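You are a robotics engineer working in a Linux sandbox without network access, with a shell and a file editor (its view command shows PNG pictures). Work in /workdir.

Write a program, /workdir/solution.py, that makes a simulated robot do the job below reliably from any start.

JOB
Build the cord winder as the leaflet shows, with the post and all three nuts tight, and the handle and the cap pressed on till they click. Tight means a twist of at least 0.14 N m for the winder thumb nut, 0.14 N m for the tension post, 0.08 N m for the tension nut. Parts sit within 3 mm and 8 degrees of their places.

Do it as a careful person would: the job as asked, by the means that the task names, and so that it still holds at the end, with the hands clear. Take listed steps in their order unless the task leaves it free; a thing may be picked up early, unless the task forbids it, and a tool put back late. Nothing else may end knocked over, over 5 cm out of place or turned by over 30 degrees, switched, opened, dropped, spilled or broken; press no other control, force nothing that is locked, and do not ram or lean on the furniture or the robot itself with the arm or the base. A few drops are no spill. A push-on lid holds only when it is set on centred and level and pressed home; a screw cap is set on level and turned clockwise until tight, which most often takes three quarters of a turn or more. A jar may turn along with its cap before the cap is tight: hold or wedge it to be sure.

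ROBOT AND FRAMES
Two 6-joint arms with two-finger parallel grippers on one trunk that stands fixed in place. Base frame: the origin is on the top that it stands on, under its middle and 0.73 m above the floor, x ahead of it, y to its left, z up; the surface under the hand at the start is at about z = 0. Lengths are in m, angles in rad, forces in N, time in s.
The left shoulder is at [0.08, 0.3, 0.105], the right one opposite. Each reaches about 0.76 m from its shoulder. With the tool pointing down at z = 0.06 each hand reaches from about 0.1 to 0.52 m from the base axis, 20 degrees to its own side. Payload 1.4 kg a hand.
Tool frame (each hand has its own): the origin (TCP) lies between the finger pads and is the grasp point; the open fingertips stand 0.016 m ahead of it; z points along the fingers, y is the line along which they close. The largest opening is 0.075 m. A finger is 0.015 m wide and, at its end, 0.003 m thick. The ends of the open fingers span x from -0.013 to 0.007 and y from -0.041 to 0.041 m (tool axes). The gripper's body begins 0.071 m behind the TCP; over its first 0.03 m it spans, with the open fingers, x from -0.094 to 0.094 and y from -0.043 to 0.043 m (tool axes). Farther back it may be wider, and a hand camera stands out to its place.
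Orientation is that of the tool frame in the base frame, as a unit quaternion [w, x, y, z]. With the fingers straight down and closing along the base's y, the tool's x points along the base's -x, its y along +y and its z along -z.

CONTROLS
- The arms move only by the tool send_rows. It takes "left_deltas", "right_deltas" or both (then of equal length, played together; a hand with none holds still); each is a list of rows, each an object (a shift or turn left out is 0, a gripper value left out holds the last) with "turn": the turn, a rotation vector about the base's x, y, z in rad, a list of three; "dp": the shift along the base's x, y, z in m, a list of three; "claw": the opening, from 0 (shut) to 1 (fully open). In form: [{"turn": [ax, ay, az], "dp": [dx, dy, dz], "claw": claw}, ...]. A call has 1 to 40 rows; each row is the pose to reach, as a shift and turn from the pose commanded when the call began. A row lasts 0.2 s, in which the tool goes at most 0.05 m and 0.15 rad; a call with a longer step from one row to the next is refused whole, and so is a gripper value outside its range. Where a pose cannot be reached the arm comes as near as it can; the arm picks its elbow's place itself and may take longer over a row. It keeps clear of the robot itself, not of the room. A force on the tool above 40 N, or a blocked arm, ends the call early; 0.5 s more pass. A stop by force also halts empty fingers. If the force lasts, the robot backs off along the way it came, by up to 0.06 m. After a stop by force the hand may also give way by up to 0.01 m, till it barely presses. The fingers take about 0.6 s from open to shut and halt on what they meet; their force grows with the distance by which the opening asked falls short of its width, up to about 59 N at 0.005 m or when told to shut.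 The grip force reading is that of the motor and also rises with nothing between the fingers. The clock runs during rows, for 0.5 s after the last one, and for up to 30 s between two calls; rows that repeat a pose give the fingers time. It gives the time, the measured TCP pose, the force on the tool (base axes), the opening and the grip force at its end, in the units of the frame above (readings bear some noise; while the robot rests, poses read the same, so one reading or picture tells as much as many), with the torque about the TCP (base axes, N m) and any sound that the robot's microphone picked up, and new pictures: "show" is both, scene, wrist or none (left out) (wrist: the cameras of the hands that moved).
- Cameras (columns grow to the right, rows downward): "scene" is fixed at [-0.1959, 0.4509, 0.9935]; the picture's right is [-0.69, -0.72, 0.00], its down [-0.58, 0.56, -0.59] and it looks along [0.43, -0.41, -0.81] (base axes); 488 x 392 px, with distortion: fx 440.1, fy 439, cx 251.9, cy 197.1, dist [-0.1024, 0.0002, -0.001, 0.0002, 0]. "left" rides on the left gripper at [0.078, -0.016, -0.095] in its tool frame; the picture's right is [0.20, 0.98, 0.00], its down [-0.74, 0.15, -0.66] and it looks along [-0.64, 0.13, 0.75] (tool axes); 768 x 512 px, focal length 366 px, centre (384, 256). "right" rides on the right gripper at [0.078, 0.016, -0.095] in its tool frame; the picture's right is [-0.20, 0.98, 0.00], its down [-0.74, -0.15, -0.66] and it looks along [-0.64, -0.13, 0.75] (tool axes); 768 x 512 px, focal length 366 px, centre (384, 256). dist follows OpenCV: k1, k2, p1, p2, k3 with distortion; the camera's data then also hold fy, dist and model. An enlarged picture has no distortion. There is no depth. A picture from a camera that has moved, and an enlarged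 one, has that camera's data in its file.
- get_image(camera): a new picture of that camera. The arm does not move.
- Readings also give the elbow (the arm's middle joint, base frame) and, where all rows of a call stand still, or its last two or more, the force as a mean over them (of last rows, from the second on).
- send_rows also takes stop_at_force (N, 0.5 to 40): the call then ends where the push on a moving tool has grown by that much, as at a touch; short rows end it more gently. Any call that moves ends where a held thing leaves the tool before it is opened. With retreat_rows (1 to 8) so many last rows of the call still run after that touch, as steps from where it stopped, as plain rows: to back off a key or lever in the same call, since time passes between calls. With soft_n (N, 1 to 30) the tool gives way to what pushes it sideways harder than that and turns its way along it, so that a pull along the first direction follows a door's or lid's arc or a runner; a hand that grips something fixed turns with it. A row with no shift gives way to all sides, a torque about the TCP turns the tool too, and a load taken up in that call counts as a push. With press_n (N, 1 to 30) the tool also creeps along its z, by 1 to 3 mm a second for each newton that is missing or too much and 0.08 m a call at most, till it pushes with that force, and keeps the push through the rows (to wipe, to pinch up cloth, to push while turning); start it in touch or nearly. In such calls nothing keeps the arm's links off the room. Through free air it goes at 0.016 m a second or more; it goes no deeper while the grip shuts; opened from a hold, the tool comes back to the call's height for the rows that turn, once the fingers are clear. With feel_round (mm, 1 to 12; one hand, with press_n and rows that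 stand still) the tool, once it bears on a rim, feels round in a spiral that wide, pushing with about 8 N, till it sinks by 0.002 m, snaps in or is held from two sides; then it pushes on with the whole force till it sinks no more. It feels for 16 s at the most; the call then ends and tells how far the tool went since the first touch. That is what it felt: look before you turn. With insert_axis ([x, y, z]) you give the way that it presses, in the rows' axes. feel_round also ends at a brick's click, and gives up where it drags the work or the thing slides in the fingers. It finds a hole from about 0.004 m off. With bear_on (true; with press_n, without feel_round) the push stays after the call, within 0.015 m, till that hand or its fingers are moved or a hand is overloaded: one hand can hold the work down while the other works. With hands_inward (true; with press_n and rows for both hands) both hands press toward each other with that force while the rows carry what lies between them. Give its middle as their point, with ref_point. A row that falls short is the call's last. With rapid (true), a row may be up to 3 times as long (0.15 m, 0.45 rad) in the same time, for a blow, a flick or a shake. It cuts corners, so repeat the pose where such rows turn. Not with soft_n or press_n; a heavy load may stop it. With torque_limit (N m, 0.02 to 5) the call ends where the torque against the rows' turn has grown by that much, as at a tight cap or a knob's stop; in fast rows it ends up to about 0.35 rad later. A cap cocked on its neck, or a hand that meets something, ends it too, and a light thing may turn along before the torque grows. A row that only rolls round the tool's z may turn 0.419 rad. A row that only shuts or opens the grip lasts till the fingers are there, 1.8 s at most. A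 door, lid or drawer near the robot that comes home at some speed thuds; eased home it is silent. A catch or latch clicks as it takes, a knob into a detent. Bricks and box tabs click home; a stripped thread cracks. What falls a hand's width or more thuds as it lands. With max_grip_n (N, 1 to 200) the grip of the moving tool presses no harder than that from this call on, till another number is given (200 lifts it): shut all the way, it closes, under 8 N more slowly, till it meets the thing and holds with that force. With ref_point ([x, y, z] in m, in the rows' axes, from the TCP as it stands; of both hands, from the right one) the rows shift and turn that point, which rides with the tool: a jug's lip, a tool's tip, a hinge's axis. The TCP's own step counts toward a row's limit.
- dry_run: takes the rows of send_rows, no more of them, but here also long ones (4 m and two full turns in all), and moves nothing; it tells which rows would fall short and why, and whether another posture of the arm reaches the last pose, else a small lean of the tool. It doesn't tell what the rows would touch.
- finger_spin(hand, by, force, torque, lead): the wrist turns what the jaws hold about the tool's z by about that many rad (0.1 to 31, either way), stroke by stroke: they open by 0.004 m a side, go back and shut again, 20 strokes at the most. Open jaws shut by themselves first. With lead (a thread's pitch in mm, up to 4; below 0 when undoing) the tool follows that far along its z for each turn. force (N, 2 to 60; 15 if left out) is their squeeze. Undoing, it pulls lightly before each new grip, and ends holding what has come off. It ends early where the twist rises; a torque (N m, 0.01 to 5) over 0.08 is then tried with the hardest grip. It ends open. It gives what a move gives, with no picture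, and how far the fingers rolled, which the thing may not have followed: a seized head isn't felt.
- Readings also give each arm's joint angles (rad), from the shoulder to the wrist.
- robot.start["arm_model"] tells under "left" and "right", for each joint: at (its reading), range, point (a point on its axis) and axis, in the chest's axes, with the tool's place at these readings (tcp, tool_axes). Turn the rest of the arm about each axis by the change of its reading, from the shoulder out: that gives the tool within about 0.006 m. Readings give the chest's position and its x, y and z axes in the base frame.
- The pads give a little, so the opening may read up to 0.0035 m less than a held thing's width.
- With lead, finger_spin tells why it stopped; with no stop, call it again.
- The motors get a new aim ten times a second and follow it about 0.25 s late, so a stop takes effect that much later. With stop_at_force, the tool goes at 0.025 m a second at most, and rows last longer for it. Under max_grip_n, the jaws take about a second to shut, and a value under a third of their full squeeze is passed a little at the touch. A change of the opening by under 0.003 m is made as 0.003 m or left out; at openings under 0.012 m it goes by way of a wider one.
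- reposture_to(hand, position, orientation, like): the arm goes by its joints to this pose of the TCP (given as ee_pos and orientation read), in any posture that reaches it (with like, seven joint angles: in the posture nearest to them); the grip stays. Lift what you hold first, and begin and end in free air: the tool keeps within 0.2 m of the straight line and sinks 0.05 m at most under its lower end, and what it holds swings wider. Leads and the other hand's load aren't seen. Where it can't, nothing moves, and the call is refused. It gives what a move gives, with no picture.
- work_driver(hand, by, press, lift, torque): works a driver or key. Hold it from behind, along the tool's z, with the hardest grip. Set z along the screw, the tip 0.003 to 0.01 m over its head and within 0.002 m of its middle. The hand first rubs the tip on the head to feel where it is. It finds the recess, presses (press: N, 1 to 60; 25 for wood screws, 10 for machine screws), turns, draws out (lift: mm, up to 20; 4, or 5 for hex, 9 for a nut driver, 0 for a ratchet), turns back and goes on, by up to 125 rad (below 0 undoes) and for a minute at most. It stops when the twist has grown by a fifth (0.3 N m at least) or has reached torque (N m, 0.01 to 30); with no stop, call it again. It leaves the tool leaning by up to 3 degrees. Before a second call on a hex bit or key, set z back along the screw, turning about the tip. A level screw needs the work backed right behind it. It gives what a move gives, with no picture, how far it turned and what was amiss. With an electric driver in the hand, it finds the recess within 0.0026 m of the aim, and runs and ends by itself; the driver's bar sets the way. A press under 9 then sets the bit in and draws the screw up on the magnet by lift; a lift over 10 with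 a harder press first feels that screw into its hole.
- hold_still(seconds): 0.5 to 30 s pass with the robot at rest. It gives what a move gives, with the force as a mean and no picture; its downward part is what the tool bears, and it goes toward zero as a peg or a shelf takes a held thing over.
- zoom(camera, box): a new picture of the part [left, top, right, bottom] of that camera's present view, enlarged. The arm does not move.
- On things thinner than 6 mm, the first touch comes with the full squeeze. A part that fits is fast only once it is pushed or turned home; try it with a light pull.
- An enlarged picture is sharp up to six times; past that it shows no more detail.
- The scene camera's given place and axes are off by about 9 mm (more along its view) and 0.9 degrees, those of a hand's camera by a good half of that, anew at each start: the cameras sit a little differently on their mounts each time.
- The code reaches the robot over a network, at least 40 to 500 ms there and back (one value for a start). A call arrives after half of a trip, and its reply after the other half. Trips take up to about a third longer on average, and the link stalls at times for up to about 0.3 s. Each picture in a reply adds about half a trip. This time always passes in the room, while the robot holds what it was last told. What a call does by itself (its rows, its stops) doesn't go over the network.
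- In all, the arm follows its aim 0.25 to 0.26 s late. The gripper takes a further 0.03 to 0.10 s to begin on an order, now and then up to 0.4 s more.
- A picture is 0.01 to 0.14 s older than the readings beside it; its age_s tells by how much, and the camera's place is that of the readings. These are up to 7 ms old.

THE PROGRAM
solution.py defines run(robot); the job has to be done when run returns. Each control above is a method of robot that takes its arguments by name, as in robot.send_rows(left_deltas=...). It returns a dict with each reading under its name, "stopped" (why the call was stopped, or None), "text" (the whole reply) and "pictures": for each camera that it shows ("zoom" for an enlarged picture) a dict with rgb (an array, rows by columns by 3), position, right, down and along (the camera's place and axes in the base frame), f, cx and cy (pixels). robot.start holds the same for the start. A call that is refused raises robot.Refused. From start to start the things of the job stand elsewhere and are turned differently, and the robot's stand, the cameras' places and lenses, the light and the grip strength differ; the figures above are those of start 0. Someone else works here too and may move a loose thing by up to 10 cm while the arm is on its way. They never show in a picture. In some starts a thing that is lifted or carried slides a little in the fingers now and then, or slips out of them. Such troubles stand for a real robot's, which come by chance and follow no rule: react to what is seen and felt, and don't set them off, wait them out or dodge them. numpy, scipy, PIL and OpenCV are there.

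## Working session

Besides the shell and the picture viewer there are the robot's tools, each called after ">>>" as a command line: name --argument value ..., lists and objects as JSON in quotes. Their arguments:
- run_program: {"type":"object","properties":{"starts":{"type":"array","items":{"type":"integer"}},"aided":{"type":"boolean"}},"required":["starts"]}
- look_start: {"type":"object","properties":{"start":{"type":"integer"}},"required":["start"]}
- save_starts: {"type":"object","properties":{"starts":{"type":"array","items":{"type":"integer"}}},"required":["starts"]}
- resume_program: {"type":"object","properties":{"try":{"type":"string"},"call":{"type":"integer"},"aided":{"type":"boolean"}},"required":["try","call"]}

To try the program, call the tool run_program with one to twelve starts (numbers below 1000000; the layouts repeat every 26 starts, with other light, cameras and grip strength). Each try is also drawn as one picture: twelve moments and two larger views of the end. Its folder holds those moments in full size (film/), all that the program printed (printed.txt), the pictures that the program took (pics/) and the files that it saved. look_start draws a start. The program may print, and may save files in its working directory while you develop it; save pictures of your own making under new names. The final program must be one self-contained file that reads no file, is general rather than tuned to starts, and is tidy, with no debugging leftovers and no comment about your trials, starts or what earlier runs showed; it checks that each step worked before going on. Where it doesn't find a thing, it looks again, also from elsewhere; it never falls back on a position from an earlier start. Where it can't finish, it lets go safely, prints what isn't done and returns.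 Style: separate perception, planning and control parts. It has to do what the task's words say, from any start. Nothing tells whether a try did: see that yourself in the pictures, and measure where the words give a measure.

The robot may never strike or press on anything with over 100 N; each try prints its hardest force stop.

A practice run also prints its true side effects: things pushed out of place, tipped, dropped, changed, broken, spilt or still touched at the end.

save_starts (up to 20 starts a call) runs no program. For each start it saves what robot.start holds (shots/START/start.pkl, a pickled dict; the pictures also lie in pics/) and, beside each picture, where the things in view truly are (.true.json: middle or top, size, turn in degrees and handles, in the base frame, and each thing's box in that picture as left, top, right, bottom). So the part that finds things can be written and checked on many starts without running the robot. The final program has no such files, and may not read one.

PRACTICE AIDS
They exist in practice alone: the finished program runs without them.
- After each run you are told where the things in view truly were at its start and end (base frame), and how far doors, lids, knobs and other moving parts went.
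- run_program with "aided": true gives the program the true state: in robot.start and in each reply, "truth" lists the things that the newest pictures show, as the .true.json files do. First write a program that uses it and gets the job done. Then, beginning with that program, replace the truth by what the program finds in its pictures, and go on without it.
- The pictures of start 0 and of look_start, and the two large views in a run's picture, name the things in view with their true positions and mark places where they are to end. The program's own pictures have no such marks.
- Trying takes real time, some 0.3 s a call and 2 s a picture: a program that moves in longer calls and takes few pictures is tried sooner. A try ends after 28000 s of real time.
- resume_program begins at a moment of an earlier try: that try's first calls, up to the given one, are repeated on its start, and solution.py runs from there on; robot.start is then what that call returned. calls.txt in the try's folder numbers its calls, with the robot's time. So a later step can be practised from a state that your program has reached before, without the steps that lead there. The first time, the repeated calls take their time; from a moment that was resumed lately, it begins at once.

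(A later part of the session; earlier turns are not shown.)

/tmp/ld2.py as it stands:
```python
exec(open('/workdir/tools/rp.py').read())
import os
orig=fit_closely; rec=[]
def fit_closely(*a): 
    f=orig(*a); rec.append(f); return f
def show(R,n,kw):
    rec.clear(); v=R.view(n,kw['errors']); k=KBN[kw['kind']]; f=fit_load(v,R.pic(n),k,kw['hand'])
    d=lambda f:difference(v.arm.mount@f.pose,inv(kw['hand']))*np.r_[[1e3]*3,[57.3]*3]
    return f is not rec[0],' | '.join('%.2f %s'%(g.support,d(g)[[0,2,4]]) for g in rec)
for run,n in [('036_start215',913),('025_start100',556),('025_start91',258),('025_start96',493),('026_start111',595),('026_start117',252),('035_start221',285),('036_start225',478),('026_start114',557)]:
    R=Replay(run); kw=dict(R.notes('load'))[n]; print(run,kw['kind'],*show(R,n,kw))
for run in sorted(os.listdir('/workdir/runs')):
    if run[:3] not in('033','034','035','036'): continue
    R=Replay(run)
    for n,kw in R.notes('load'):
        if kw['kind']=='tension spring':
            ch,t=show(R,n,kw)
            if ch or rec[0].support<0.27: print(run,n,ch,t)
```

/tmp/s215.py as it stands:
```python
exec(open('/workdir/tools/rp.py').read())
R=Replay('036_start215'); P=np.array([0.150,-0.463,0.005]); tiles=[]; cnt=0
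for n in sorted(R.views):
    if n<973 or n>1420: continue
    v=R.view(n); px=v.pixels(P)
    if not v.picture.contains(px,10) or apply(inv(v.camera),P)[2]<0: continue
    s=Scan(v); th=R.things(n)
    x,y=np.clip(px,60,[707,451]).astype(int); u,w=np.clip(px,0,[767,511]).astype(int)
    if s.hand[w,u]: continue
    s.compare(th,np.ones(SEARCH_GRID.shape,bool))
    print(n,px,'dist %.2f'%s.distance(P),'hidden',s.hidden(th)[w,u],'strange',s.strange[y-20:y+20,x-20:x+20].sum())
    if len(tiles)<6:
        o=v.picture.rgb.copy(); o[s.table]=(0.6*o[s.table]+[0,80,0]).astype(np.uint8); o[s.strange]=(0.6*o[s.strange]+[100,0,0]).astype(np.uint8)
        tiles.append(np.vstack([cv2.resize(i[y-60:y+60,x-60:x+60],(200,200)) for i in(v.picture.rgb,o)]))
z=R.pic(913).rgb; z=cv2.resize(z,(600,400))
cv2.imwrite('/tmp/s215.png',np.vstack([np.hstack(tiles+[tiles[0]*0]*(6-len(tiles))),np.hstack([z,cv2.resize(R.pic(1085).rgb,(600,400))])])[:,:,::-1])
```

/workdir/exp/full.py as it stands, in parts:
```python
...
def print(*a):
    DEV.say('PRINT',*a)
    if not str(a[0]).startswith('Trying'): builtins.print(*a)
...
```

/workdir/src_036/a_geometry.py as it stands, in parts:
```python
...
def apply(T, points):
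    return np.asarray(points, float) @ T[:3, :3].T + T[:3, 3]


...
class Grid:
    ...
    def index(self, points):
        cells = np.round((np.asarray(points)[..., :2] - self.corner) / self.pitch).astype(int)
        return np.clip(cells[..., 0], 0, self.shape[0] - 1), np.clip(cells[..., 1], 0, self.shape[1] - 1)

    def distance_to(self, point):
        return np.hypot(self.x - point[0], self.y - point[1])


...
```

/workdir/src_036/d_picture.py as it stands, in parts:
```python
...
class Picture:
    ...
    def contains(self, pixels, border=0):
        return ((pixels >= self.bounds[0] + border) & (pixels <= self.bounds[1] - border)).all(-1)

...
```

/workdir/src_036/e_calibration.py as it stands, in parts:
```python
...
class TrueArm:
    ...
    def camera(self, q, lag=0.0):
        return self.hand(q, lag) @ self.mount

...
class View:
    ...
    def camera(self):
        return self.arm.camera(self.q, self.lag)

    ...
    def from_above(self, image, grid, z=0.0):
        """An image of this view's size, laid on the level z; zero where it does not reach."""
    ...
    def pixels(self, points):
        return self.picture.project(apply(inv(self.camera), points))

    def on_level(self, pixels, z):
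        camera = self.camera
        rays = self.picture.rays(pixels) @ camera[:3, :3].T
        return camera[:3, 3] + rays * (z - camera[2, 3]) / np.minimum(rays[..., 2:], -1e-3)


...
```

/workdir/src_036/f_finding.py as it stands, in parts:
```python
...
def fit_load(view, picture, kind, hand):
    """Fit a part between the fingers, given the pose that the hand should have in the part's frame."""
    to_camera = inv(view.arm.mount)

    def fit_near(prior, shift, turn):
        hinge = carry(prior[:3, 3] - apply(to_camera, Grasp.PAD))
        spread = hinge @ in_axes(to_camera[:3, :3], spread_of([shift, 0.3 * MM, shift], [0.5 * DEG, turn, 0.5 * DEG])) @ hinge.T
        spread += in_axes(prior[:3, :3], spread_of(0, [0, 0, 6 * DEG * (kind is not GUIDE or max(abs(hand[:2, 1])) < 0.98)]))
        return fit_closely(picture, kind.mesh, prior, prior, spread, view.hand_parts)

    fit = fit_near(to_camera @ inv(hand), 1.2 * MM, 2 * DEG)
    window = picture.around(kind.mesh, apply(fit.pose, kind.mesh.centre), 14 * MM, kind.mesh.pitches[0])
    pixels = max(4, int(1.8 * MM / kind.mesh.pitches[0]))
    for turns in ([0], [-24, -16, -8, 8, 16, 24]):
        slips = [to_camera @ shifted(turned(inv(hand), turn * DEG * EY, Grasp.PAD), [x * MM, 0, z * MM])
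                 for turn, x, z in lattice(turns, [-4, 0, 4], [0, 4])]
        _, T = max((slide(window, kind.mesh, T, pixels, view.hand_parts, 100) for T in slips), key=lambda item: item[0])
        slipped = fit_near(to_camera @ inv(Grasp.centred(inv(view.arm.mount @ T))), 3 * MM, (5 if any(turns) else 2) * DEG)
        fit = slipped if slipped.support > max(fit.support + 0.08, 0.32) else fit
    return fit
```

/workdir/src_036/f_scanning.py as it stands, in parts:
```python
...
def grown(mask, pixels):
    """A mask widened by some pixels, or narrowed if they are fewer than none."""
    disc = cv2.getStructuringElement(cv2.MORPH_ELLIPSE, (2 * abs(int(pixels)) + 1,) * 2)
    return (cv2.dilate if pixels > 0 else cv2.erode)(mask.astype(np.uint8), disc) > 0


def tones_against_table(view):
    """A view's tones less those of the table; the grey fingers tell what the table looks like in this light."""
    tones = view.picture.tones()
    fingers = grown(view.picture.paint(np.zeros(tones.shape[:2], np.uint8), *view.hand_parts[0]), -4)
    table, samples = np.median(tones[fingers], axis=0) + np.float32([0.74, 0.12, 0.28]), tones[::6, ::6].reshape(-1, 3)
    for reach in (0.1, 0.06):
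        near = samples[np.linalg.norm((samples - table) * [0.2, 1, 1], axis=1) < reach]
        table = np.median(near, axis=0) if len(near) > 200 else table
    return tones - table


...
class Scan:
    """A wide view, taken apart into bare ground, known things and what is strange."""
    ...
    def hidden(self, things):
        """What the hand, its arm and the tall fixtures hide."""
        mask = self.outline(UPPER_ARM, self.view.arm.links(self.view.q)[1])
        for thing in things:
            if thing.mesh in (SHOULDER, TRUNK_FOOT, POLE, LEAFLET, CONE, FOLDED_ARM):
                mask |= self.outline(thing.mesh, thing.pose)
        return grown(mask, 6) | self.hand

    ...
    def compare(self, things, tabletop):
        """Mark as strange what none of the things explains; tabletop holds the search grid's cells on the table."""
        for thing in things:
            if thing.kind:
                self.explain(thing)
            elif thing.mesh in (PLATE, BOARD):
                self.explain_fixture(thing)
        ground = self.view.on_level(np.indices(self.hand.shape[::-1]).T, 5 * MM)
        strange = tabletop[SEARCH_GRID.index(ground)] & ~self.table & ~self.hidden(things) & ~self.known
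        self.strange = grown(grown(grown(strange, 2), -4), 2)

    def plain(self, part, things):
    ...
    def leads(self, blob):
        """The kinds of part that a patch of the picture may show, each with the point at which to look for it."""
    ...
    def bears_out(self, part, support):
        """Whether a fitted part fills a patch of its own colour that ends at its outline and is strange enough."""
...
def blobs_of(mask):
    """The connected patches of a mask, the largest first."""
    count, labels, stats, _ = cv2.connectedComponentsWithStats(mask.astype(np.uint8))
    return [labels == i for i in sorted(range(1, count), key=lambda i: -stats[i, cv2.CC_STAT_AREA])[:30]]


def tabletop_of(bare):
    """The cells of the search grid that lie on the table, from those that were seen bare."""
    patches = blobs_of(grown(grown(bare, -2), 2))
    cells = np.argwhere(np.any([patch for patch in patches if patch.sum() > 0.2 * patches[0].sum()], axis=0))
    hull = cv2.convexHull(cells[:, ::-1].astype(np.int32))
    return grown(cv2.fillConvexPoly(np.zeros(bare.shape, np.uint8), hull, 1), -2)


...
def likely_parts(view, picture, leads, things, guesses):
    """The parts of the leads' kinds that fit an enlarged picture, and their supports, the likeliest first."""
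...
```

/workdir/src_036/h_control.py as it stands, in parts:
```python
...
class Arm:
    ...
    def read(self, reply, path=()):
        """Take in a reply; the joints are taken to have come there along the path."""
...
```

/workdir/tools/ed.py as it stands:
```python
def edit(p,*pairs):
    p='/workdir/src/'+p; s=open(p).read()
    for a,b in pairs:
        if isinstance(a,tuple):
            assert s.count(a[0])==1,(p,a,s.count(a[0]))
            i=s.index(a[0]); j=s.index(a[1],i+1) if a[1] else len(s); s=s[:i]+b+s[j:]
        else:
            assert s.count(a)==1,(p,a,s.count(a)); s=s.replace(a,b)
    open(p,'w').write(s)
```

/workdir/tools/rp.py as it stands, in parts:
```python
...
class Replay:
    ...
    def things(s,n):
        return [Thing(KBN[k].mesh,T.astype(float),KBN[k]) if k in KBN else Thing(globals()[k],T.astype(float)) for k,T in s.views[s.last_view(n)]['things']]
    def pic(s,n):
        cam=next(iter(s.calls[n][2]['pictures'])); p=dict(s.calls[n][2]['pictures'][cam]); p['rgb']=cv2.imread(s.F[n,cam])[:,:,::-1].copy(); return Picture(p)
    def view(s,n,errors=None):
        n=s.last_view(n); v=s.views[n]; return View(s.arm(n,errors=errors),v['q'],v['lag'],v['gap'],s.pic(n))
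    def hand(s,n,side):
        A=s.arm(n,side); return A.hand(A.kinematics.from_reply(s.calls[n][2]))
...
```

```bash
cd /workdir && time python /tmp/ld2.py; cat src/i_survey.py
```

```text
036_start215 tension spring True 0.27 [ 0.3  0.  -0.7] | 0.35 [-3.7  4.9  1.8] | 0.26 [ -5.8   3.4 -16.5]
025_start100 reel core True 0.52 [0.1 0.6 0.2] | 0.63 [-1.2  4.3 -0.2] | 0.64 [-1.2  3.9 -1.6]
025_start91 crank handle True 0.24 [ 0.7  0.3 -0.9] | 0.37 [-3.5  9.2  2.1] | 0.42 [-5.2  6.9 -2.5]
025_start96 reel core True 0.56 [ 1.5 -5.5  4. ] | 0.67 [ 2.1 -6.2  3.9] | 0.51 [ 1.9 -9.3 14.7]
026_start111 thumb nut True 0.60 [-2.   3.1 -2.5] | 0.71 [-2.5  4.  -2.1] | 0.58 [-1.2  0.3 -9.4]
026_start117 crank handle True 0.21 [ 0.   0.3 -1.1] | 0.50 [-5.7 10.8  1.4] | 0.49 [-6.4  7.6 -2.7]
035_start221 crank handle True 0.24 [-0.4  0.7 -1.1] | 0.47 [-4.2  9.5  2. ] | 0.48 [-4.7  5.8 -2.2]
036_start225 drive flange True 0.48 [-0.3 -0.   1.4] | 0.58 [-2.6  3.6  1.3] | 0.28 [ 0.2  2.3 -5.4]
026_start114 drive flange True 0.36 [0.  0.5 1.1] | 0.52 [-2.   4.3  0.4] | 0.28 [-2.2  1.  20.6]
033_start192 440 False 0.18 [-0.4  0.2 -0.2] | 0.21 [-4.  -0.4  1. ] | 0.22 [ -3.    2.7 -17.7]
033_start192 945 False 0.26 [ 0.1 -0.1 -0.9] | 0.27 [ 2.4 -1.9  1.1] | 0.23 [ -0.4   3.1 -14.9]
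033_start192 950 False 0.25 [ 0.1 -0.  -1.1] | 0.21 [4.9 4.2 0.9] | 0.24 [ 7.1 -0.5 10.6]
033_start198 901 False 0.21 [-0.1 -0.1 -1. ] | 0.20 [4.7 6.4 0. ] | 0.26 [  0.9   4.5 -24.5]
033_start198 906 True 0.20 [ 0.1 -0.4 -0.8] | 0.23 [-3.1  5.3  0.6] | 0.36 [  0.2  -1.3 -21.6]
033_start198 910 False 0.27 [-0.1 -0.  -1.3] | 0.16 [ 0.8  5.6 -0.6] | 0.32 [-4.5  6.6 -8.1]
033_start198 918 False 0.24 [0.5 0.4 0.8] | 0.17 [ 0.6  5.9 -0.4] | 0.32 [-4.6  6.7 -7.2]
033_start198 931 False 0.24 [-0.1  0.1 -0.4] | 0.22 [1.3 5.3 1.5] | 0.22 [ 0.5  4.4 -4.6]
033_start201 943 False 0.23 [ 0.2 -0.3  0.1] | 0.24 [ 1.  -1.4  0.2] | 0.22 [ -2.    3.7 -24. ]
033_start203 847 False 0.19 [-0.2 -0.3 -0.8] | 0.15 [ 5.6  4.9 -0.1] | 0.30 [  0.7   4.6 -25.5]
033_start203 856 False 0.21 [0.2 0.4 1.5] | 0.24 [-1.1  2.4 -0.9] | 0.23 [ -3.8   4.3 -19. ]
033_start74 900 True 0.26 [-0.3 -0.7 -0.2] | 0.35 [ 1.9 -1.1  0.3] | 0.32 [ 1.7  1.  -1.6]
034_start182 872 False 0.25 [-0.1  0.1 -0.4] | 0.24 [1.8 1.8 0.3] | 0.20 [ -2.8   5.  -25.5]
034_start183 795 True 0.21 [ 0.6 -0.1  1.6] | 0.33 [-1.7  1.1 -0.7] | 0.31 [-2.9  2.3  7.6]
034_start184 124 False 0.21 [-0.1  0.1  0. ] | 0.26 [-3.4  2.2 -1.3] | 0.16 [ -8.8  -2.2 -27.4]
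034_start185 865 False 0.25 [-0.1  0.   0.6] | 0.31 [-2.2  4.2  0. ] | 0.12 [ 0.3  4.1 -4.9]
034_start185 872 True 0.27 [0.  0.2 0.2] | 0.32 [-2.2  4.4 -0.3] | 0.39 [ -3.    3.9 -20.1]
034_start189 968 False 0.23 [-0.  -0.2 -0.5] | 0.26 [ 2.4 -2.9 -0.6] | 0.22 [ 7.6  1.8 21.1]
034_start190 967 False 0.26 [ 0.   0.2 -1.1] | 0.28 [-4.3  6.5 -0.9] | 0.32 [ -5.8   0.9 -15.8]
034_start190 975 True 0.28 [-0.  -0.1 -0.6] | 0.26 [-2.6  3.7 -0. ] | 0.36 [ -4.7   2.  -26.7]
034_start191 866 False 0.26 [-0.  -0.  -0.7] | 0.27 [ 0.2 -0.3 -0.7] | 0.27 [ -8.1   3.7 -27.1]
034_start193 919 False 0.24 [-0.2  0.7  0.7] | 0.20 [ 0.1  2.1 -0.3] | 0.21 [ -5.3   5.2 -26.6]
034_start193 928 False 0.20 [-0.1  0.2  0.6] | 0.17 [-0.8  3.2 -0.2] | 0.24 [ -3.1   4.2 -16.4]
034_start194 957 False 0.24 [-0.1  0.1  1.5] | 0.27 [-1.   1.6  1.3] | 0.21 [-1.   1.6 -4.8]
034_start194 963 False 0.19 [-0.1 -0.   1.3] | 0.23 [-1.3  1.7  1. ] | 0.22 [-3.9 -0.7  5.4]
035_start220 1007 False 0.27 [0.1 0.4 1.8] | 0.26 [ 0.5  2.3 -0.7] | 0.28 [ -0.1   1.5 -16.8]
035_start220 1013 False 0.26 [0.4 0.2 2.3] | 0.22 [ 1.9 -1.1 -0.1] | 0.23 [ -2.6   4.  -19.6]
035_start221 906 False 0.26 [-0.1  0.3 -1.5] | 0.25 [-5.   2.1 -0.3] | 0.23 [-4.6  2.5  5.2]
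035_start226 865 True 0.28 [ 0.2 -0.1 -0.7] | 0.41 [-0.2 -1.9 -0.7] | 0.25 [-5.1  6.  -6.4]
035_start232 933 False 0.25 [0.5 0.4 1.3] | 0.20 [6.1 3.7 0.6] | 0.30 [ -3.2   2.5 -23.8]
035_start232 939 True 0.21 [-0.4 -0.5 -2.1] | 0.20 [2.1 0.3 0.6] | 0.37 [ -3.4   3.1 -24.3]
035_start232 943 False 0.21 [ 0.2 -0.1  0.6] | 0.14 [1.8 4.4 1.7] | 0.23 [ 3.8  3.6 -5. ]
035_start232 949 False 0.25 [ 0.2 -0.2  0.6] | 0.19 [-0.5  6.  -0.1] | 0.28 [ 9.9 -0.5 10.4]
036_start215 913 True 0.27 [ 0.3  0.  -0.7] | 0.35 [-3.7  4.9  1.8] | 0.26 [ -5.8   3.4 -16.5]
036_start224 885 False 0.26 [0.1 0.  0.5] | 0.22 [-6.  -0.3 -0.3] | 0.33 [-0.1  3.5  9.1]
036_start227 1120 True 0.23 [ 0.5 -0.6  0. ] | 0.22 [6.9 3.2 0.5] | 0.39 [ -2.5   2.7 -25.6]
036_start229 940 True 0.25 [ 0.1 -0.3 -0. ] | 0.21 [5.2 5.7 0.4] | 0.42 [ -1.7   1.8 -21.6]
036_start230 940 False 0.23 [ 0.2 -0.3 -0.2] | 0.26 [ 2.2 -0.9  0.9] | 0.31 [ -8.2   4.7 -29.3]
036_start251 879 True 0.26 [-0.4 -0.3 -0.4] | 0.37 [-0.2  1.6 -0.4] | 0.27 [-1.2  0.3 -5.3]
036_start251 885 False 0.26 [ 0.1 -0.3 -0.2] | 0.25 [ 0.9 -1.3  0.1] | 0.26 [ -0.7   2.1 -21.7]


class Survey:
    """Keeps the things in the room in step with what the cameras show, and searches for missing parts."""

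    POINTS = lattice(np.arange(-0.15, 0.85, 0.03), np.arange(-0.9, 0.8, 0.03), [5 * MM])

    def __init__(self, rig, stand, views):
        self.rig, self.room, self.stand = rig, rig.room, stand
        self.bare = self.tabletop = np.zeros(SEARCH_GRID.shape, bool)
        self.mounted, self.riddles, self.last_known, self.just_gone, self.doubted = set(), [], {}, set(), None
        for view in views:
            self.chart(Scan(view))
        self.seek_board(views)

    def loose(self, kind=None):
        """The parts that are not on the plate's spindles, or those of one kind."""
        return [thing for thing in self.room.things if thing.kind and kind in (None, thing.kind) and thing not in self.mounted]

    def missing(self):
        known = [thing.kind for thing in self.room.things if thing is not self.doubted]
        return {kind for kind in KIT if known.count(kind) < KIT.count(kind)}

    def surplus(self, kind):
        """How many more parts of a kind are thought to be there than the kit holds."""
        return sum(thing.kind is kind for thing in self.room.things) - KIT.count(kind)

    def weed_out(self, kinds):
        """Forget the loose parts of those kinds of which there are too many; the real ones are then sought anew."""
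        for part in [part for part in self.loose() if part.kind in kinds and self.surplus(part.kind) > 0]:
            DEV.say('  weeded', part.kind.name, part.middle * 1e3)  #DEV
            self.forget(part)

    def forget(self, part):
        self.last_known[part.kind] = part.middle
        self.just_gone.add(part.kind)
        self.mounted.discard(part)
        if part in self.room.things:
            self.room.things.remove(part)

    def lost_near(self, kind, point):
        """Whether a part of a kind is missing that was last known to be over a point."""
        return kind in self.missing() and kind in self.last_known and np.linalg.norm((self.last_known[kind] - point)[:2]) < 15 * MM

    def seek_board(self, views):
        place = None if self.room.of_shape(BOARD) else find_board(views)
        if place is not None:
            self.room.put(BOARD, place)
            self.rig.calibration.guess(BOARD, place)

    def chart(self, scan):
        """Note where the table is bare, and from that how far it reaches and where the cones stand."""
        near = SEARCH_GRID.distance_to(scan.view.camera[:3, 3]) < 1.6 * scan.view.camera[2, 3]
        self.bare = self.bare | grown(scan.view.from_above(scan.table.astype(np.float32), SEARCH_GRID) > 0.9, -1) & near
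        if grown(self.bare, -2).any():
            self.tabletop = tabletop_of(self.bare)
            taken = [SEARCH_GRID.distance_to(arm.kinematics.origin) < 0.16 for arm in self.rig.arms.values()]
            taken += [SEARCH_GRID.distance_to(part.middle) < 20 * MM for part in self.loose()]
            self.room.put(CONE, *possible_cones(self.stand, grown(self.bare, 1) | np.any(taken, axis=0), self.tabletop))

    def notice(self, arm, view):
        """Forget the parts that a view shows to be gone, and find those that are missing. Gives the scan."""
        self.seek_board([view])
        self.rig.sight_marks(view)
        scan = Scan(view)
        self.chart(scan)
        for part in self.loose():
            if scan.lacks(part, self.rig.room_of(arm).without(part).things):
                DEV.say('  gone', part.kind.name, part.middle * 1e3)  #DEV
                self.forget(part)
        if self.missing():
            scan.compare(self.rig.room_of(arm).things, self.tabletop)
        blobs = blobs_of(scan.strange)
        while blobs and self.missing():
            blob = blobs.pop(0) & scan.strange
            part = self.identify(arm, scan, blob)
            if part:
                self.admit(part)
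                scan.explain(part)
                blobs[:0] = blobs_of(grown(grown(blob & scan.strange, -2), 2))
        return scan

    def identify(self, arm, scan, blob):
        """The part that a patch of a view shows, or None; a patch that may be a missing part is kept as a riddle."""
        view, leads = scan.view, scan.leads(blob)
        wanted = {kind: point for kind, point in leads.items() if kind in self.missing() and self.may_hold_part(point[None])[0]}
        if not wanted:
            return None
        point = np.mean(list(leads.values()), axis=0)
        direction = unit(view.camera[:3, 3] - point)
        if scan.distance(point) < 0.5 and direction[2] > 0.45:
            radius = max(np.linalg.norm(at - point) + 1.3 * kind.mesh.size for kind, at in leads.items()) + 10 * MM
            picture = arm.enlarged(view, point, radius)
            whole = not (grown(blob, 3) & scan.hand).any() and view.picture.contains(view.pixels(point), 30)
            for guesses, choice in [(resting_guesses, leads), (leaning_guesses, wanted)][:1 + whole]:
                for part, support in likely_parts(view, picture, choice, self.room.things, guesses):
                    DEV.found(scan, part, guesses, self.is_new(part))  #DEV
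                    if scan.bears_out(part, support) and self.is_new(part) and (part.kind in wanted or support > 0.42):
                        return part
        DEV.say('  riddle', point * 1e3, [k.name.split()[-1] for k in wanted], int(blob.sum() / (scan.scale(point) * MM) ** 2))  #DEV
        self.riddles.append((point, set(wanted), direction))
        return None

    def is_new(self, part):
        """Whether a part is neither known already nor stuck in something else."""
        others = Room(thing for thing in self.room.things if thing.kind or thing.mesh in (TRUNK_FOOT, SHOULDER))
        known = any(np.linalg.norm(other.middle - part.middle) < 0.9 * part.mesh.size for other in self.loose(part.kind))
        return not known and not others.fills(part)

    def admit(self, part):
        """Take in a part that has been found; smaller ones that would be stuck in it were mistaken."""
        for other in self.loose():
            if other.mesh.size < part.mesh.size and Room([part]).fills(other):
                self.forget(other)
        self.room.things.append(part)

    def may_hold_part(self, points):
        """Which of the points lie on the open table and within reach."""
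        reach = np.min([np.linalg.norm(points - arm.kinematics.origin, axis=1) for arm in self.rig.arms.values()], 0)
        tall = Room(self.room.of_shape(SHOULDER, TRUNK_FOOT, LEAFLET, BEHIND_LEAFLET))
        return (reach < 0.8) & (tall.gaps(points, 0.0, MM) > 0) & grown(self.tabletop, 20)[SEARCH_GRID.index(points)]

    def outlooks(self, arm):
        """High postures over the table, and how well each of them shows each of the survey's points."""
        q = self.rig.postures[arm.side][:3000]
        hands = arm.model.hand(q)[:, :3, 3]
        q = q[self.tabletop[SEARCH_GRID.index(hands)] & (hands[:, 2] > 0.11)]
        shown = [np.clip(sharpness(self.rig.last_view[arm.side], batch, self.POINTS) * 4 - 2.7, 0, 1).astype(np.float16)
                 for batch in np.array_split(q, 30)]
        return q, np.vstack(shown)

    def interest(self, near):
        """How likely a missing part is at each of the survey's points."""
        cells = SEARCH_GRID.index(self.POINTS)
        likely = np.where(self.tabletop[cells], np.where(grown(self.bare, -1)[cells], 0.15, 1.0), 0.3)
        if near is not None:
            likely = 0.01 * likely + 2 * np.exp(-(np.linalg.norm((self.POINTS - near)[:, :2], axis=1) / 0.11) ** 2)
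        return self.may_hold_part(self.POINTS) * likely

    def look_about(self, outlooks, interest):
        """Take the view that shows most of what is of interest, and lose interest in what it showed."""
        gains = {arm: shown.astype(np.float32) @ interest * (1.3 if arm is self.rig.working else 1) for arm, (_, shown) in outlooks.items()}
        for arm in sorted(gains, key=lambda arm: -gains[arm].max(initial=0)):
            q, shown = outlooks[arm]
            route = first_reachable(self.rig.body(arm, Rig.NARROW), arm.q, q[np.argsort(-gains[arm])[:400]])
            if route:
                self.rig.use(arm)
                arm.move(route, claw=Rig.NARROW)
                scan = self.notice(arm, self.rig.look(arm))
                plain = scan.view.from_above(np.float32(~scan.hidden(self.rig.room_of(arm).things)), SEARCH_GRID)
                interest *= 1 - shown[np.abs(q - route[-1]).sum(1).argmin()] * (0.3 + 0.6 * plain[SEARCH_GRID.index(self.POINTS)])
                return

    def solve_riddle(self, kinds, visited):
        """Look closely at the patch that was most often taken for one of the kinds. Tells whether there was one."""
        def beside(point, riddles):
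            return [riddle for riddle in riddles if np.linalg.norm((riddle[0] - point)[:2]) < 25 * MM]

        riddles = [riddle for riddle in self.riddles if riddle[1] & kinds and len(beside(riddle[0], visited)) < 2
                   and not any(part.kind in riddle[1] and np.linalg.norm(part.middle - riddle[0]) < part.mesh.size for part in self.loose())]
        if not riddles:
            return False
        point = max(riddles, key=lambda riddle: min(len(beside(riddle[0], riddles)), 4) - 5 * len(beside(riddle[0], visited)))[0]
        self.riddles = [riddle for riddle in self.riddles if np.linalg.norm((riddle[0] - point)[:2]) >= 25 * MM]
        avoid = [direction for _, _, direction in beside(point, visited)]
        try:
            arm, view = self.rig.look_at(point, 45 * MM, avoid)
        except OutOfSight:
            return False
        visited.append((point, kinds, unit(view.camera[:3, 3] - point)))
        self.notice(arm, view)
        return True

    def search(self, kinds, near=None, views=30):
        """Look about till none of the kinds is missing, beginning near a point if one is given."""
        outlooks = {arm: self.outlooks(arm) for arm in self.rig.arms.values()}
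        interest, visited = self.interest(near), []
        for count in range(views):
            wanted = set(kinds) & self.missing()
            if not wanted:
                break
            DEV.say(' search', count, [k.name.split()[-1] for k in wanted], 'interest %.1f' % interest.sum())  #DEV
            if count == 15:
                self.weed_out(KIT)
            if count < (6 if near is None else 0) or count % 3 == 2 or not self.solve_riddle(wanted, visited):
                self.look_about(outlooks, interest)

    def track_down(self):
        """Search near where they were for the parts that have lately gone."""
        while self.just_gone:
            kind = self.just_gone.pop()
            if kind in self.missing():
                self.search([kind], self.last_known[kind], 9)

    def question(self, part):
        """Search for one more part of the same kind; if there is one, the first was mistaken."""
        self.doubted = part
        try:
            self.search([part.kind], views=14)
        finally:
            self.doubted = None
        if self.surplus(part.kind) > 0:
            self.forget(part)

    def inspect(self, part):
        """Look closely at a loose part to learn just how it lies. Tells whether it is there."""
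        kind, poll, avoid = part.kind, Poll(part.kind), []
        for _ in range(4):
            lying = kind.blind and abs(part.pose[2, 2]) < 0.5
            try:
                arm, view = self.rig.look_at(part.middle, part.mesh.size, avoid, part.pose[:3, 2] if lying else None)
            except OutOfSight:
                break
            avoid.append(unit(view.camera[:3, 3] - part.middle))
            self.notice(arm, view)
            if part not in self.room.things:
                return False
            picture, others = arm.enlarged(view, part.middle, part.mesh.size + 16 * MM), self.room.without(part).things
            fits = search_part(view, picture, kind, part.middle, 16 * MM, others)
            if not fits or fits[0].support < 0.45 or at_rest(view, kind, view.camera @ fits[0].pose, others) is None:
                fits += search_part(view, picture, kind, part.middle, 12 * MM, others, leaning_guesses)
            fits = sorted((fit for fit in fits if fit.visible > 0.5), key=lambda fit: -fit.evidence)
            unsure = fits and kind.blind and abs(bore_contrast(picture, kind, fits[0].pose)[1]) < 0.3
            poll.add(view, fits, 0.1 if unsure else 1.0)
            DEV.inspected(view, part, fits, poll)  #DEV
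            if poll.votes:
                part.pose, lead = poll.result()
                if lead > 0.12:
                    return True
        if sum(weight for _, weight in poll.votes) < 0.15:
            self.forget(part)
        return part in self.room.things
real	0m26.073s
user	0m25.932s
sys	0m0.272s
```

```bash
cd /workdir && python - <<'E'
exec(open('/workdir/tools/ed.py').read())
edit('f_finding.py',("""        fit = slipped if slipped.support > max(fit.support + 0.08, 0.32) else fit
""","""        doubtful = kind is SPRING and not any(turns) and np.linalg.norm((slipped.pose - fit.pose)[:3, 3]) > 4 * MM
        fit = slipped if slipped.support > max(fit.support + (0.14 if doubtful else 0.08), 0.32) else fit
"""))
E
python /tmp/ld2.py | grep True; grep -n "SEARCH_GRID =" src/*.py; python /tmp/s215.py; cat tools/rp.py
```

```text
025_start100 reel core True 0.52 [0.1 0.6 0.2] | 0.63 [-1.2  4.3 -0.2] | 0.64 [-1.2  3.9 -1.6]
025_start91 crank handle True 0.24 [ 0.7  0.3 -0.9] | 0.37 [-3.5  9.2  2.1] | 0.42 [-5.2  6.9 -2.5]
025_start96 reel core True 0.56 [ 1.5 -5.5  4. ] | 0.67 [ 2.1 -6.2  3.9] | 0.51 [ 1.9 -9.3 14.7]
026_start111 thumb nut True 0.60 [-2.   3.1 -2.5] | 0.71 [-2.5  4.  -2.1] | 0.58 [-1.2  0.3 -9.4]
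026_start117 crank handle True 0.21 [ 0.   0.3 -1.1] | 0.50 [-5.7 10.8  1.4] | 0.49 [-6.4  7.6 -2.7]
035_start221 crank handle True 0.24 [-0.4  0.7 -1.1] | 0.47 [-4.2  9.5  2. ] | 0.48 [-4.7  5.8 -2.2]
036_start225 drive flange True 0.48 [-0.3 -0.   1.4] | 0.58 [-2.6  3.6  1.3] | 0.28 [ 0.2  2.3 -5.4]
026_start114 drive flange True 0.36 [0.  0.5 1.1] | 0.52 [-2.   4.3  0.4] | 0.28 [-2.2  1.  20.6]
033_start198 906 True 0.20 [ 0.1 -0.4 -0.8] | 0.23 [-3.1  5.3  0.6] | 0.36 [  0.2  -1.3 -21.6]
033_start74 900 True 0.26 [-0.3 -0.7 -0.2] | 0.35 [ 1.9 -1.1  0.3] | 0.32 [ 1.7  1.  -1.6]
034_start183 795 True 0.21 [ 0.6 -0.1  1.6] | 0.33 [-1.7  1.1 -0.7] | 0.31 [-2.9  2.3  7.6]
034_start185 872 True 0.27 [0.  0.2 0.2] | 0.32 [-2.2  4.4 -0.3] | 0.39 [ -3.    3.9 -20.1]
034_start190 975 True 0.28 [-0.  -0.1 -0.6] | 0.26 [-2.6  3.7 -0. ] | 0.36 [ -4.7   2.  -26.7]
035_start226 865 True 0.28 [ 0.2 -0.1 -0.7] | 0.41 [-0.2 -1.9 -0.7] | 0.25 [-5.1  6.  -6.4]
035_start232 939 True 0.21 [-0.4 -0.5 -2.1] | 0.20 [2.1 0.3 0.6] | 0.37 [ -3.4   3.1 -24.3]
036_start227 1120 True 0.23 [ 0.5 -0.6  0. ] | 0.22 [6.9 3.2 0.5] | 0.39 [ -2.5   2.7 -25.6]
036_start229 940 True 0.25 [ 0.1 -0.3 -0. ] | 0.21 [5.2 5.7 0.4] | 0.42 [ -1.7   1.8 -21.6]
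036_start251 879 True 0.26 [-0.4 -0.3 -0.4] | 0.37 [-0.2  1.6 -0.4] | 0.27 [-1.2  0.3 -5.3]
src/f_finding.py:7:SEARCH_GRID = Grid(5 * MM)
996 [722.8  98.1] dist 0.35 hidden False strange 573
1002 [666.6 228.7] dist 0.37 hidden False strange 1056
1011 [583.5 246.9] dist 0.25 hidden False strange 999
1030 [186.9 368.9] dist 0.58 hidden False strange 1600
1081 [401.9 434.7] dist 0.27 hidden False strange 546
1084 [697.7 187.9] dist 0.31 hidden False strange 1172
1087 [377.1  92.6] dist 0.19 hidden False strange 1088
1119 [593.1 244.4] dist 0.25 hidden False strange 919
1131 [277.1 225.2] dist 0.29 hidden False strange 1011
1133 [244.7 239.5] dist 0.32 hidden False strange 1113
1137 [ 43.4 182.8] dist 0.37 hidden False strange 725
1149 [371.5  88.8] dist 0.19 hidden False strange 1173
1165 [402.7 432.8] dist 0.27 hidden False strange 588
1168 [697.4 189.3] dist 0.31 hidden False strange 1149
1195 [587.8 244.9] dist 0.25 hidden False strange 900
1233 [191.5 255.4] dist 0.34 hidden False strange 1588
1246 [369.5 172.4] dist 0.23 hidden False strange 1112
1248 [408.1 434.8] dist 0.27 hidden False strange 480
1251 [700.1 187. ] dist 0.31 hidden False strange 1188
1290 [212.  374.1] dist 0.51 hidden False strange 1236
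1309 [170.9  40.2] dist 0.31 hidden False strange 1055
1311 [225.1 231. ] dist 0.35 hidden True strange 0
1313 [588.9 244.9] dist 0.25 hidden False strange 1008
1340 [400.9 433.7] dist 0.27 hidden False strange 535
1348 [696.6 189.4] dist 0.31 hidden False strange 1182
1354 [370.1 101.8] dist 0.20 hidden False strange 1192
1396 [713.2 209.2] dist 0.68 hidden True strange 0
1417 [697.9 191. ] dist 0.31 hidden False strange 1167
1420 [376.  91.] dist 0.19 hidden False strange 1214
# replay helpers
import sys; sys.path.insert(0,'/workdir/tools')
import dev,numpy as np,glob,pickle,time
dev.one_thread()
np.set_printoptions(suppress=True,linewidth=200,precision=1)
dev.load_src(globals())
class _D:
    def __getattr__(s,k): return lambda *a,**kw:None
DEV=_D()
KBN={k.name:k for k in KIT}
class Replay:
    def __init__(s,run):
        s.run=run if '/' in run else '/workdir/runs/'+run; s.L=dev.read_log(s.run); s.F=dev.pic_files(s.run)
        s.start=s.L[0][3]
        for p in s.start['pictures'].values(): p['rgb']=np.zeros((512,768,3),np.uint8)
        s.views={n:kw for n,name,kw,r,t in s.L if name=='note:view'}
        s.calls={n:(name,kw,r) for n,name,kw,r,t in s.L if not name.startswith('note')}
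    def notes(s,tag): return [(n,kw) for n,name,kw,r,t in s.L if name=='note:'+tag]
    def last_view(s,n,side=None): return max(m for m,v in s.views.items() if m<=n and side in(None,v['side']))
    def arm(s,n,side=None,errors=None):
        v=s.views[s.last_view(n,side)]; A=TrueArm(v['side'],s.start); A.set_errors(v['errors'] if errors is None else errors); A.mount=v['mount']; return A
    def things(s,n):
        return [Thing(KBN[k].mesh,T.astype(float),KBN[k]) if k in KBN else Thing(globals()[k],T.astype(float)) for k,T in s.views[s.last_view(n)]['things']]
    def pic(s,n):
        cam=next(iter(s.calls[n][2]['pictures'])); p=dict(s.calls[n][2]['pictures'][cam]); p['rgb']=cv2.imread(s.F[n,cam])[:,:,::-1].copy(); return Picture(p)
    def view(s,n,errors=None):
        n=s.last_view(n); v=s.views[n]; return View(s.arm(n,errors=errors),v['q'],v['lag'],v['gap'],s.pic(n))
    def hand(s,n,side):
        A=s.arm(n,side); return A.hand(A.kinematics.from_reply(s.calls[n][2]))
def name_of(t): return t.kind.name if t.kind else next(n for n,m in globals().items() if m is t.mesh)
```

View /tmp/s215.png

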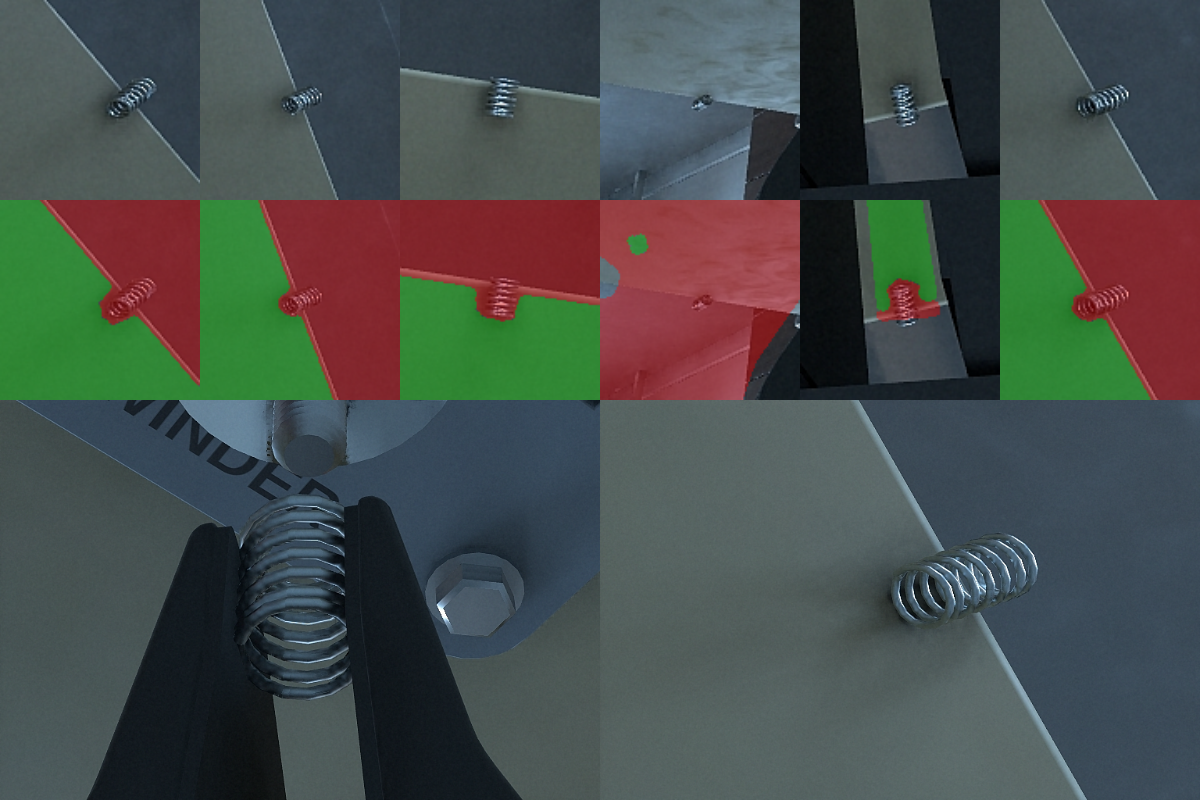

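```bash
cd /workdir && python - <<'E'
exec(open('/workdir/tools/ed.py').read())
edit('f_scanning.py',("""        ground = self.view.on_level(np.indices(self.hand.shape[::-1]).T, 5 * MM)
        strange = tabletop[SEARCH_GRID.index(ground)] & ~self.table & ~self.hidden(things) & ~self.known
        self.strange = grown(grown(grown(strange, 2), -4), 2)
""","""        cells = SEARCH_GRID.index(self.view.on_level(np.indices(self.hand.shape[::-1]).T, 5 * MM))
        beyond = ~tabletop[cells] & ~grown(hull_of(self.table & grown(tabletop, 6)[cells]), -2)
        self.known, self.blind = self.known | beyond, self.blind | beyond
        self.strange = grown(grown(grown(~self.table & ~self.hidden(things) & ~self.known, 2), -4), 2)
"""),
("""def tones_against_table(view):""",'''def hull_of(mask):
    """The convex hull of a mask."""
    if not mask.any():
        return mask
    corners = cv2.convexHull(cv2.findNonZero(mask.astype(np.uint8)))
    return cv2.fillConvexPoly(np.zeros(mask.shape, np.uint8), corners, 1) > 0


def tones_against_table(view):'''),
("""    cells = np.argwhere(np.any([patch for patch in patches if patch.sum() > 0.2 * patches[0].sum()], axis=0))
    hull = cv2.convexHull(cells[:, ::-1].astype(np.int32))
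    return grown(cv2.fillConvexPoly(np.zeros(bare.shape, np.uint8), hull, 1), -2)
""","""    return grown(hull_of(np.any([patch for patch in patches if patch.sum() > 0.2 * patches[0].sum()], axis=0)), -2)
"""))
E
cat > /tmp/s215b.py <<'E'
exec(open('/workdir/tools/rp.py').read())
R=Replay('036_start215'); P=np.array([0.150,-0.463,0.005]); tiles=[]
bare=np.zeros(SEARCH_GRID.shape,bool)
class D2(_D): pass
DEV=D2()
for n in sorted(R.views):
    if n>1170: break
    if 60<n<973: continue
    v=R.view(n); s=Scan(v)
    near = SEARCH_GRID.distance_to(v.camera[:3, 3]) < 1.6 * v.camera[2, 3]
    bare = bare | grown(v.from_above(s.table.astype(np.float32), SEARCH_GRID) > 0.9, -1) & near
    if n<973: continue
    top=tabletop_of(bare)
    px=v.pixels(P)
    th=R.things(n); s.compare(th,top)
    bl=blobs_of(s.strange)
    if not v.picture.contains(px,10) or apply(inv(v.camera),P)[2]<0: continue
    x,y=np.clip(px,60,[707,451]).astype(int)
    print(n,px,len(bl),'strange',s.strange[y-20:y+20,x-20:x+20].sum())
    for b in bl:
        L=s.leads(b)
        if SPRING in L:
            print('   lead',L[SPRING]*1e3,b.sum(),[k.name for k in L])
            for m in range(n+1,n+4):
                if R.calls[m][0]!='zoom': break
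                for part,sup in likely_parts(v,R.pic(m),L,th,resting_guesses):
                    print('      ',m,part.kind.name,part.middle*1e3,'%.2f'%sup,s.bears_out(part,sup),DEV.share*100)
    if len(tiles)<6:
        o=v.picture.rgb.copy(); o[s.table]=(0.6*o[s.table]+[0,80,0]).astype(np.uint8); o[s.strange]=(0.6*o[s.strange]+[100,0,0]).astype(np.uint8)
        tiles.append(cv2.resize(o,(576,384)))
cv2.imwrite('/tmp/s215.png',np.vstack([np.hstack(tiles[:3]),np.hstack(tiles[3:6])])[:,:,::-1])
E
python /tmp/s215b.py
```

```text
991 [344.9 424. ] 1 strange 0
993 [352.4 443.8] 4 strange 0
996 [722.8  98.1] 18 strange 430
   lead [ 155.7 -461.5    8.5] 779 ['tension post', 'tension disc', 'tension spring']
   lead [ 167.6 -478.4    8.5] 165 ['tension disc', 'tension spring']
   lead [ 177.5 -488.3    8.5] 50 ['tension spring']
   lead [ 182.5 -493.2    8.5] 48 ['tension spring']
   lead [ 207.2 -518.2    8.5] 47 ['tension spring']
   lead [ 202.3 -513.3    8.5] 47 ['tension spring']
   lead [ 197.4 -508.5    8.5] 47 ['tension spring']
1002 [666.6 228.7] 6 strange 446
   lead [ 155.1 -460.5    8.5] 1457 ['crank wheel', 'tension post', 'tension disc', 'tension spring']
1011 [583.5 246.9] 1 strange 999
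1030 [186.9 368.9] 7 strange 885
   lead [ 155.  -120.3    8.5] 3531 ['crank wheel', 'tension post', 'tension disc', 'tension spring']
   lead [ 226.7 -234.2    8.5] 38 ['tension spring']
1077 [289.7 448.3] 3 strange 0
1081 [401.9 434.7] 2 strange 331
   lead [ 152.4 -461.9    8.5] 331 ['tension disc', 'tension spring']
1084 [697.7 187.9] 9 strange 616
   lead [ 154.6 -461.1    8.5] 2465 ['crank wheel', 'thumb nut', 'tension post', 'tension disc', 'tension spring']
       1085 tension spring [ 150.  -463.6    4.8] 0.43 True [85.6 62.1 11.3]
1087 [377.1  92.6] 6 strange 538
   lead [ 151.2 -460.5    8.5] 538 ['tension disc', 'tension spring']
1119 [593.1 244.4] 1 strange 919
1131 [277.1 225.2] 8 strange 311
   lead [ 151.2 -455.8    8.5] 277 ['tension disc', 'tension spring']
   lead [ 868.7 -429.1    8.5] 261 ['crank wheel', 'tension post', 'tension disc', 'tension spring']
   lead [ 821.6 -479.5    8.5] 17 ['tension spring']
1133 [244.7 239.5] 3 strange 442
   lead [ 152.  -453.8    8.5] 901 ['crank wheel', 'tension post', 'tension disc', 'tension spring']
1137 [ 43.4 182.8] 8 strange 490
   lead [ 342.3 -159.8    8.5] 7087 ['thumb nut', 'drive flange', 'tension post', 'tension disc', 'tension spring']
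   lead [ 160.7 -455.7    8.5] 1783 ['crank wheel', 'tension post', 'tension disc', 'tension spring']
   lead [ 960.9 -344.3    8.5] 34 ['tension disc', 'tension spring']
   lead [ 904.7 -391.6    8.5] 22 ['tension disc', 'tension spring']
1149 [371.5  88.8] 8 strange 625
   lead [ 151.3 -461.3    8.5] 619 ['tension disc', 'tension spring']
1161 [286.9 447.8] 3 strange 0
1165 [402.7 432.8] 2 strange 302
   lead [ 152.9 -462.5    8.5] 302 ['tension disc', 'tension spring']
1168 [697.4 189.3] 11 strange 593
```

View /tmp/s215.png

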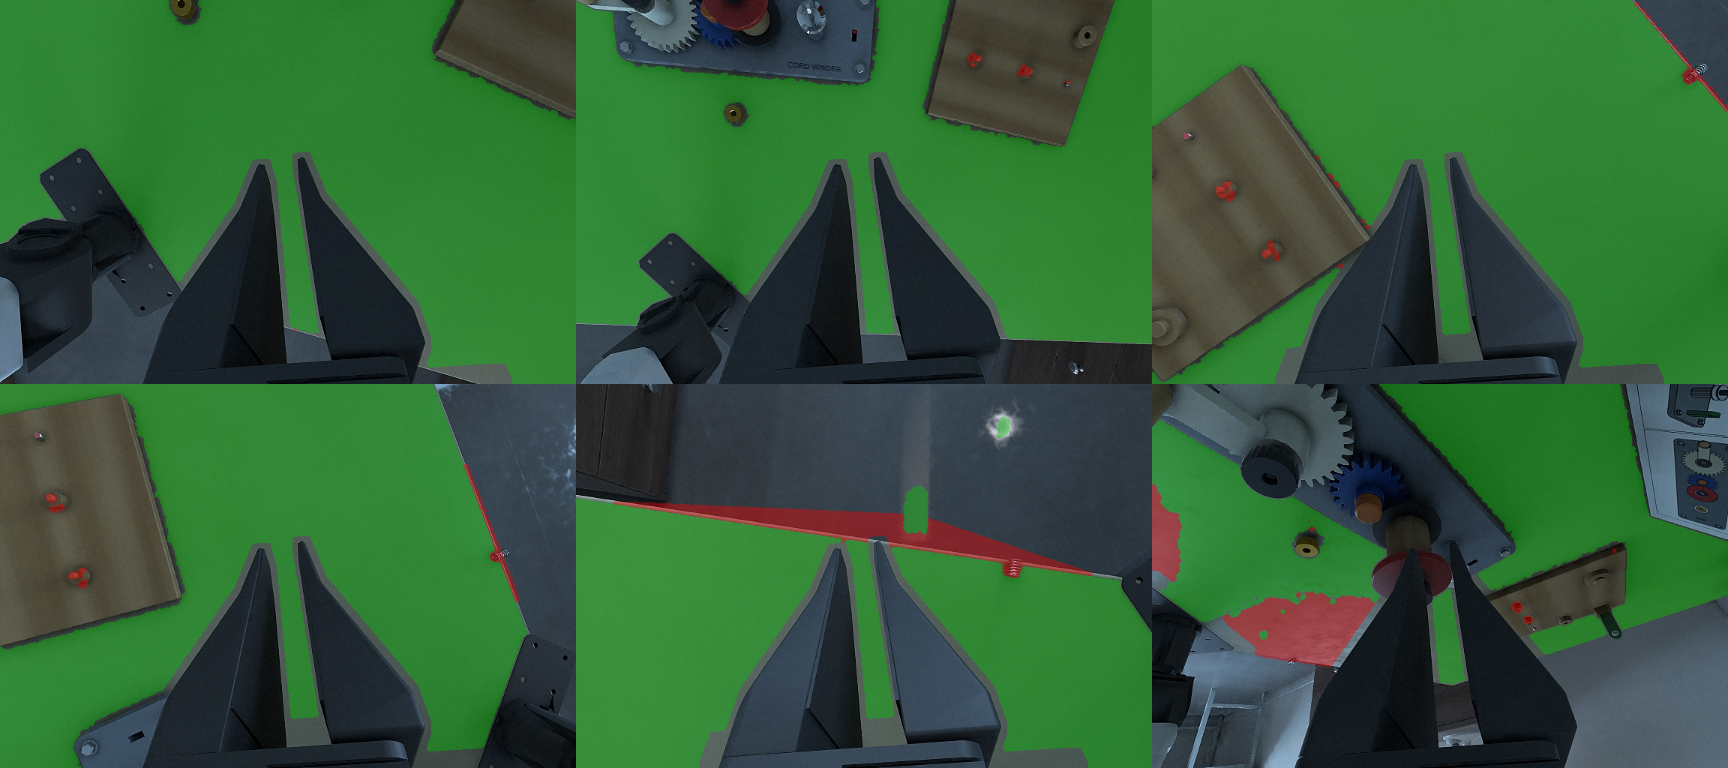

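```bash
cd /workdir && python - <<'E'
exec(open('/workdir/tools/ed.py').read())
edit('f_scanning.py',("grown(hull_of(self.table & grown(tabletop, 6)[cells]), -2)","grown(hull_of(self.table & grown(tabletop, 4)[cells]), -4)"))
E
python /tmp/s215b.py
```

```text
991 [344.9 424. ] 1 strange 0
993 [352.4 443.8] 4 strange 0
996 [722.8  98.1] 18 strange 430
   lead [ 155.7 -461.5    8.5] 779 ['tension post', 'tension disc', 'tension spring']
   lead [ 167.6 -478.4    8.5] 165 ['tension disc', 'tension spring']
   lead [ 177.5 -488.3    8.5] 50 ['tension spring']
   lead [ 182.5 -493.2    8.5] 48 ['tension spring']
   lead [ 207.2 -518.2    8.5] 47 ['tension spring']
   lead [ 202.3 -513.3    8.5] 47 ['tension spring']
   lead [ 197.4 -508.5    8.5] 47 ['tension spring']
1002 [666.6 228.7] 6 strange 446
   lead [ 155.1 -460.5    8.5] 1457 ['crank wheel', 'tension post', 'tension disc', 'tension spring']
1011 [583.5 246.9] 1 strange 959
1030 [186.9 368.9] 7 strange 885
   lead [ 155.  -120.3    8.5] 3531 ['crank wheel', 'tension post', 'tension disc', 'tension spring']
   lead [ 226.7 -234.2    8.5] 38 ['tension spring']
1077 [289.7 448.3] 3 strange 0
1081 [401.9 434.7] 2 strange 331
   lead [ 152.4 -461.9    8.5] 331 ['tension disc', 'tension spring']
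1084 [697.7 187.9] 9 strange 616
   lead [ 154.6 -461.1    8.5] 2465 ['crank wheel', 'thumb nut', 'tension post', 'tension disc', 'tension spring']
       1085 tension spring [ 150.  -463.6    4.8] 0.43 True [85.6 62.1 11.3]
1087 [377.1  92.6] 6 strange 538
   lead [ 151.2 -460.5    8.5] 538 ['tension disc', 'tension spring']
1119 [593.1 244.4] 2 strange 886
1131 [277.1 225.2] 8 strange 311
   lead [ 151.2 -455.8    8.5] 277 ['tension disc', 'tension spring']
   lead [ 868.7 -429.1    8.5] 261 ['crank wheel', 'tension post', 'tension disc', 'tension spring']
   lead [ 821.6 -479.5    8.5] 17 ['tension spring']
1133 [244.7 239.5] 3 strange 442
   lead [ 152.  -453.8    8.5] 901 ['crank wheel', 'tension post', 'tension disc', 'tension spring']
1137 [ 43.4 182.8] 8 strange 490
   lead [ 342.3 -159.8    8.5] 7087 ['thumb nut', 'drive flange', 'tension post', 'tension disc', 'tension spring']
   lead [ 160.7 -455.7    8.5] 1783 ['crank wheel', 'tension post', 'tension disc', 'tension spring']
   lead [ 960.9 -344.3    8.5] 34 ['tension disc', 'tension spring']
   lead [ 904.7 -391.6    8.5] 22 ['tension disc', 'tension spring']
1149 [371.5  88.8] 8 strange 625
   lead [ 151.3 -461.3    8.5] 619 ['tension disc', 'tension spring']
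1161 [286.9 447.8] 3 strange 0
1165 [402.7 432.8] 2 strange 302
   lead [ 152.9 -462.5    8.5] 302 ['tension disc', 'tension spring']
1168 [697.4 189.3] 11 strange 593
```

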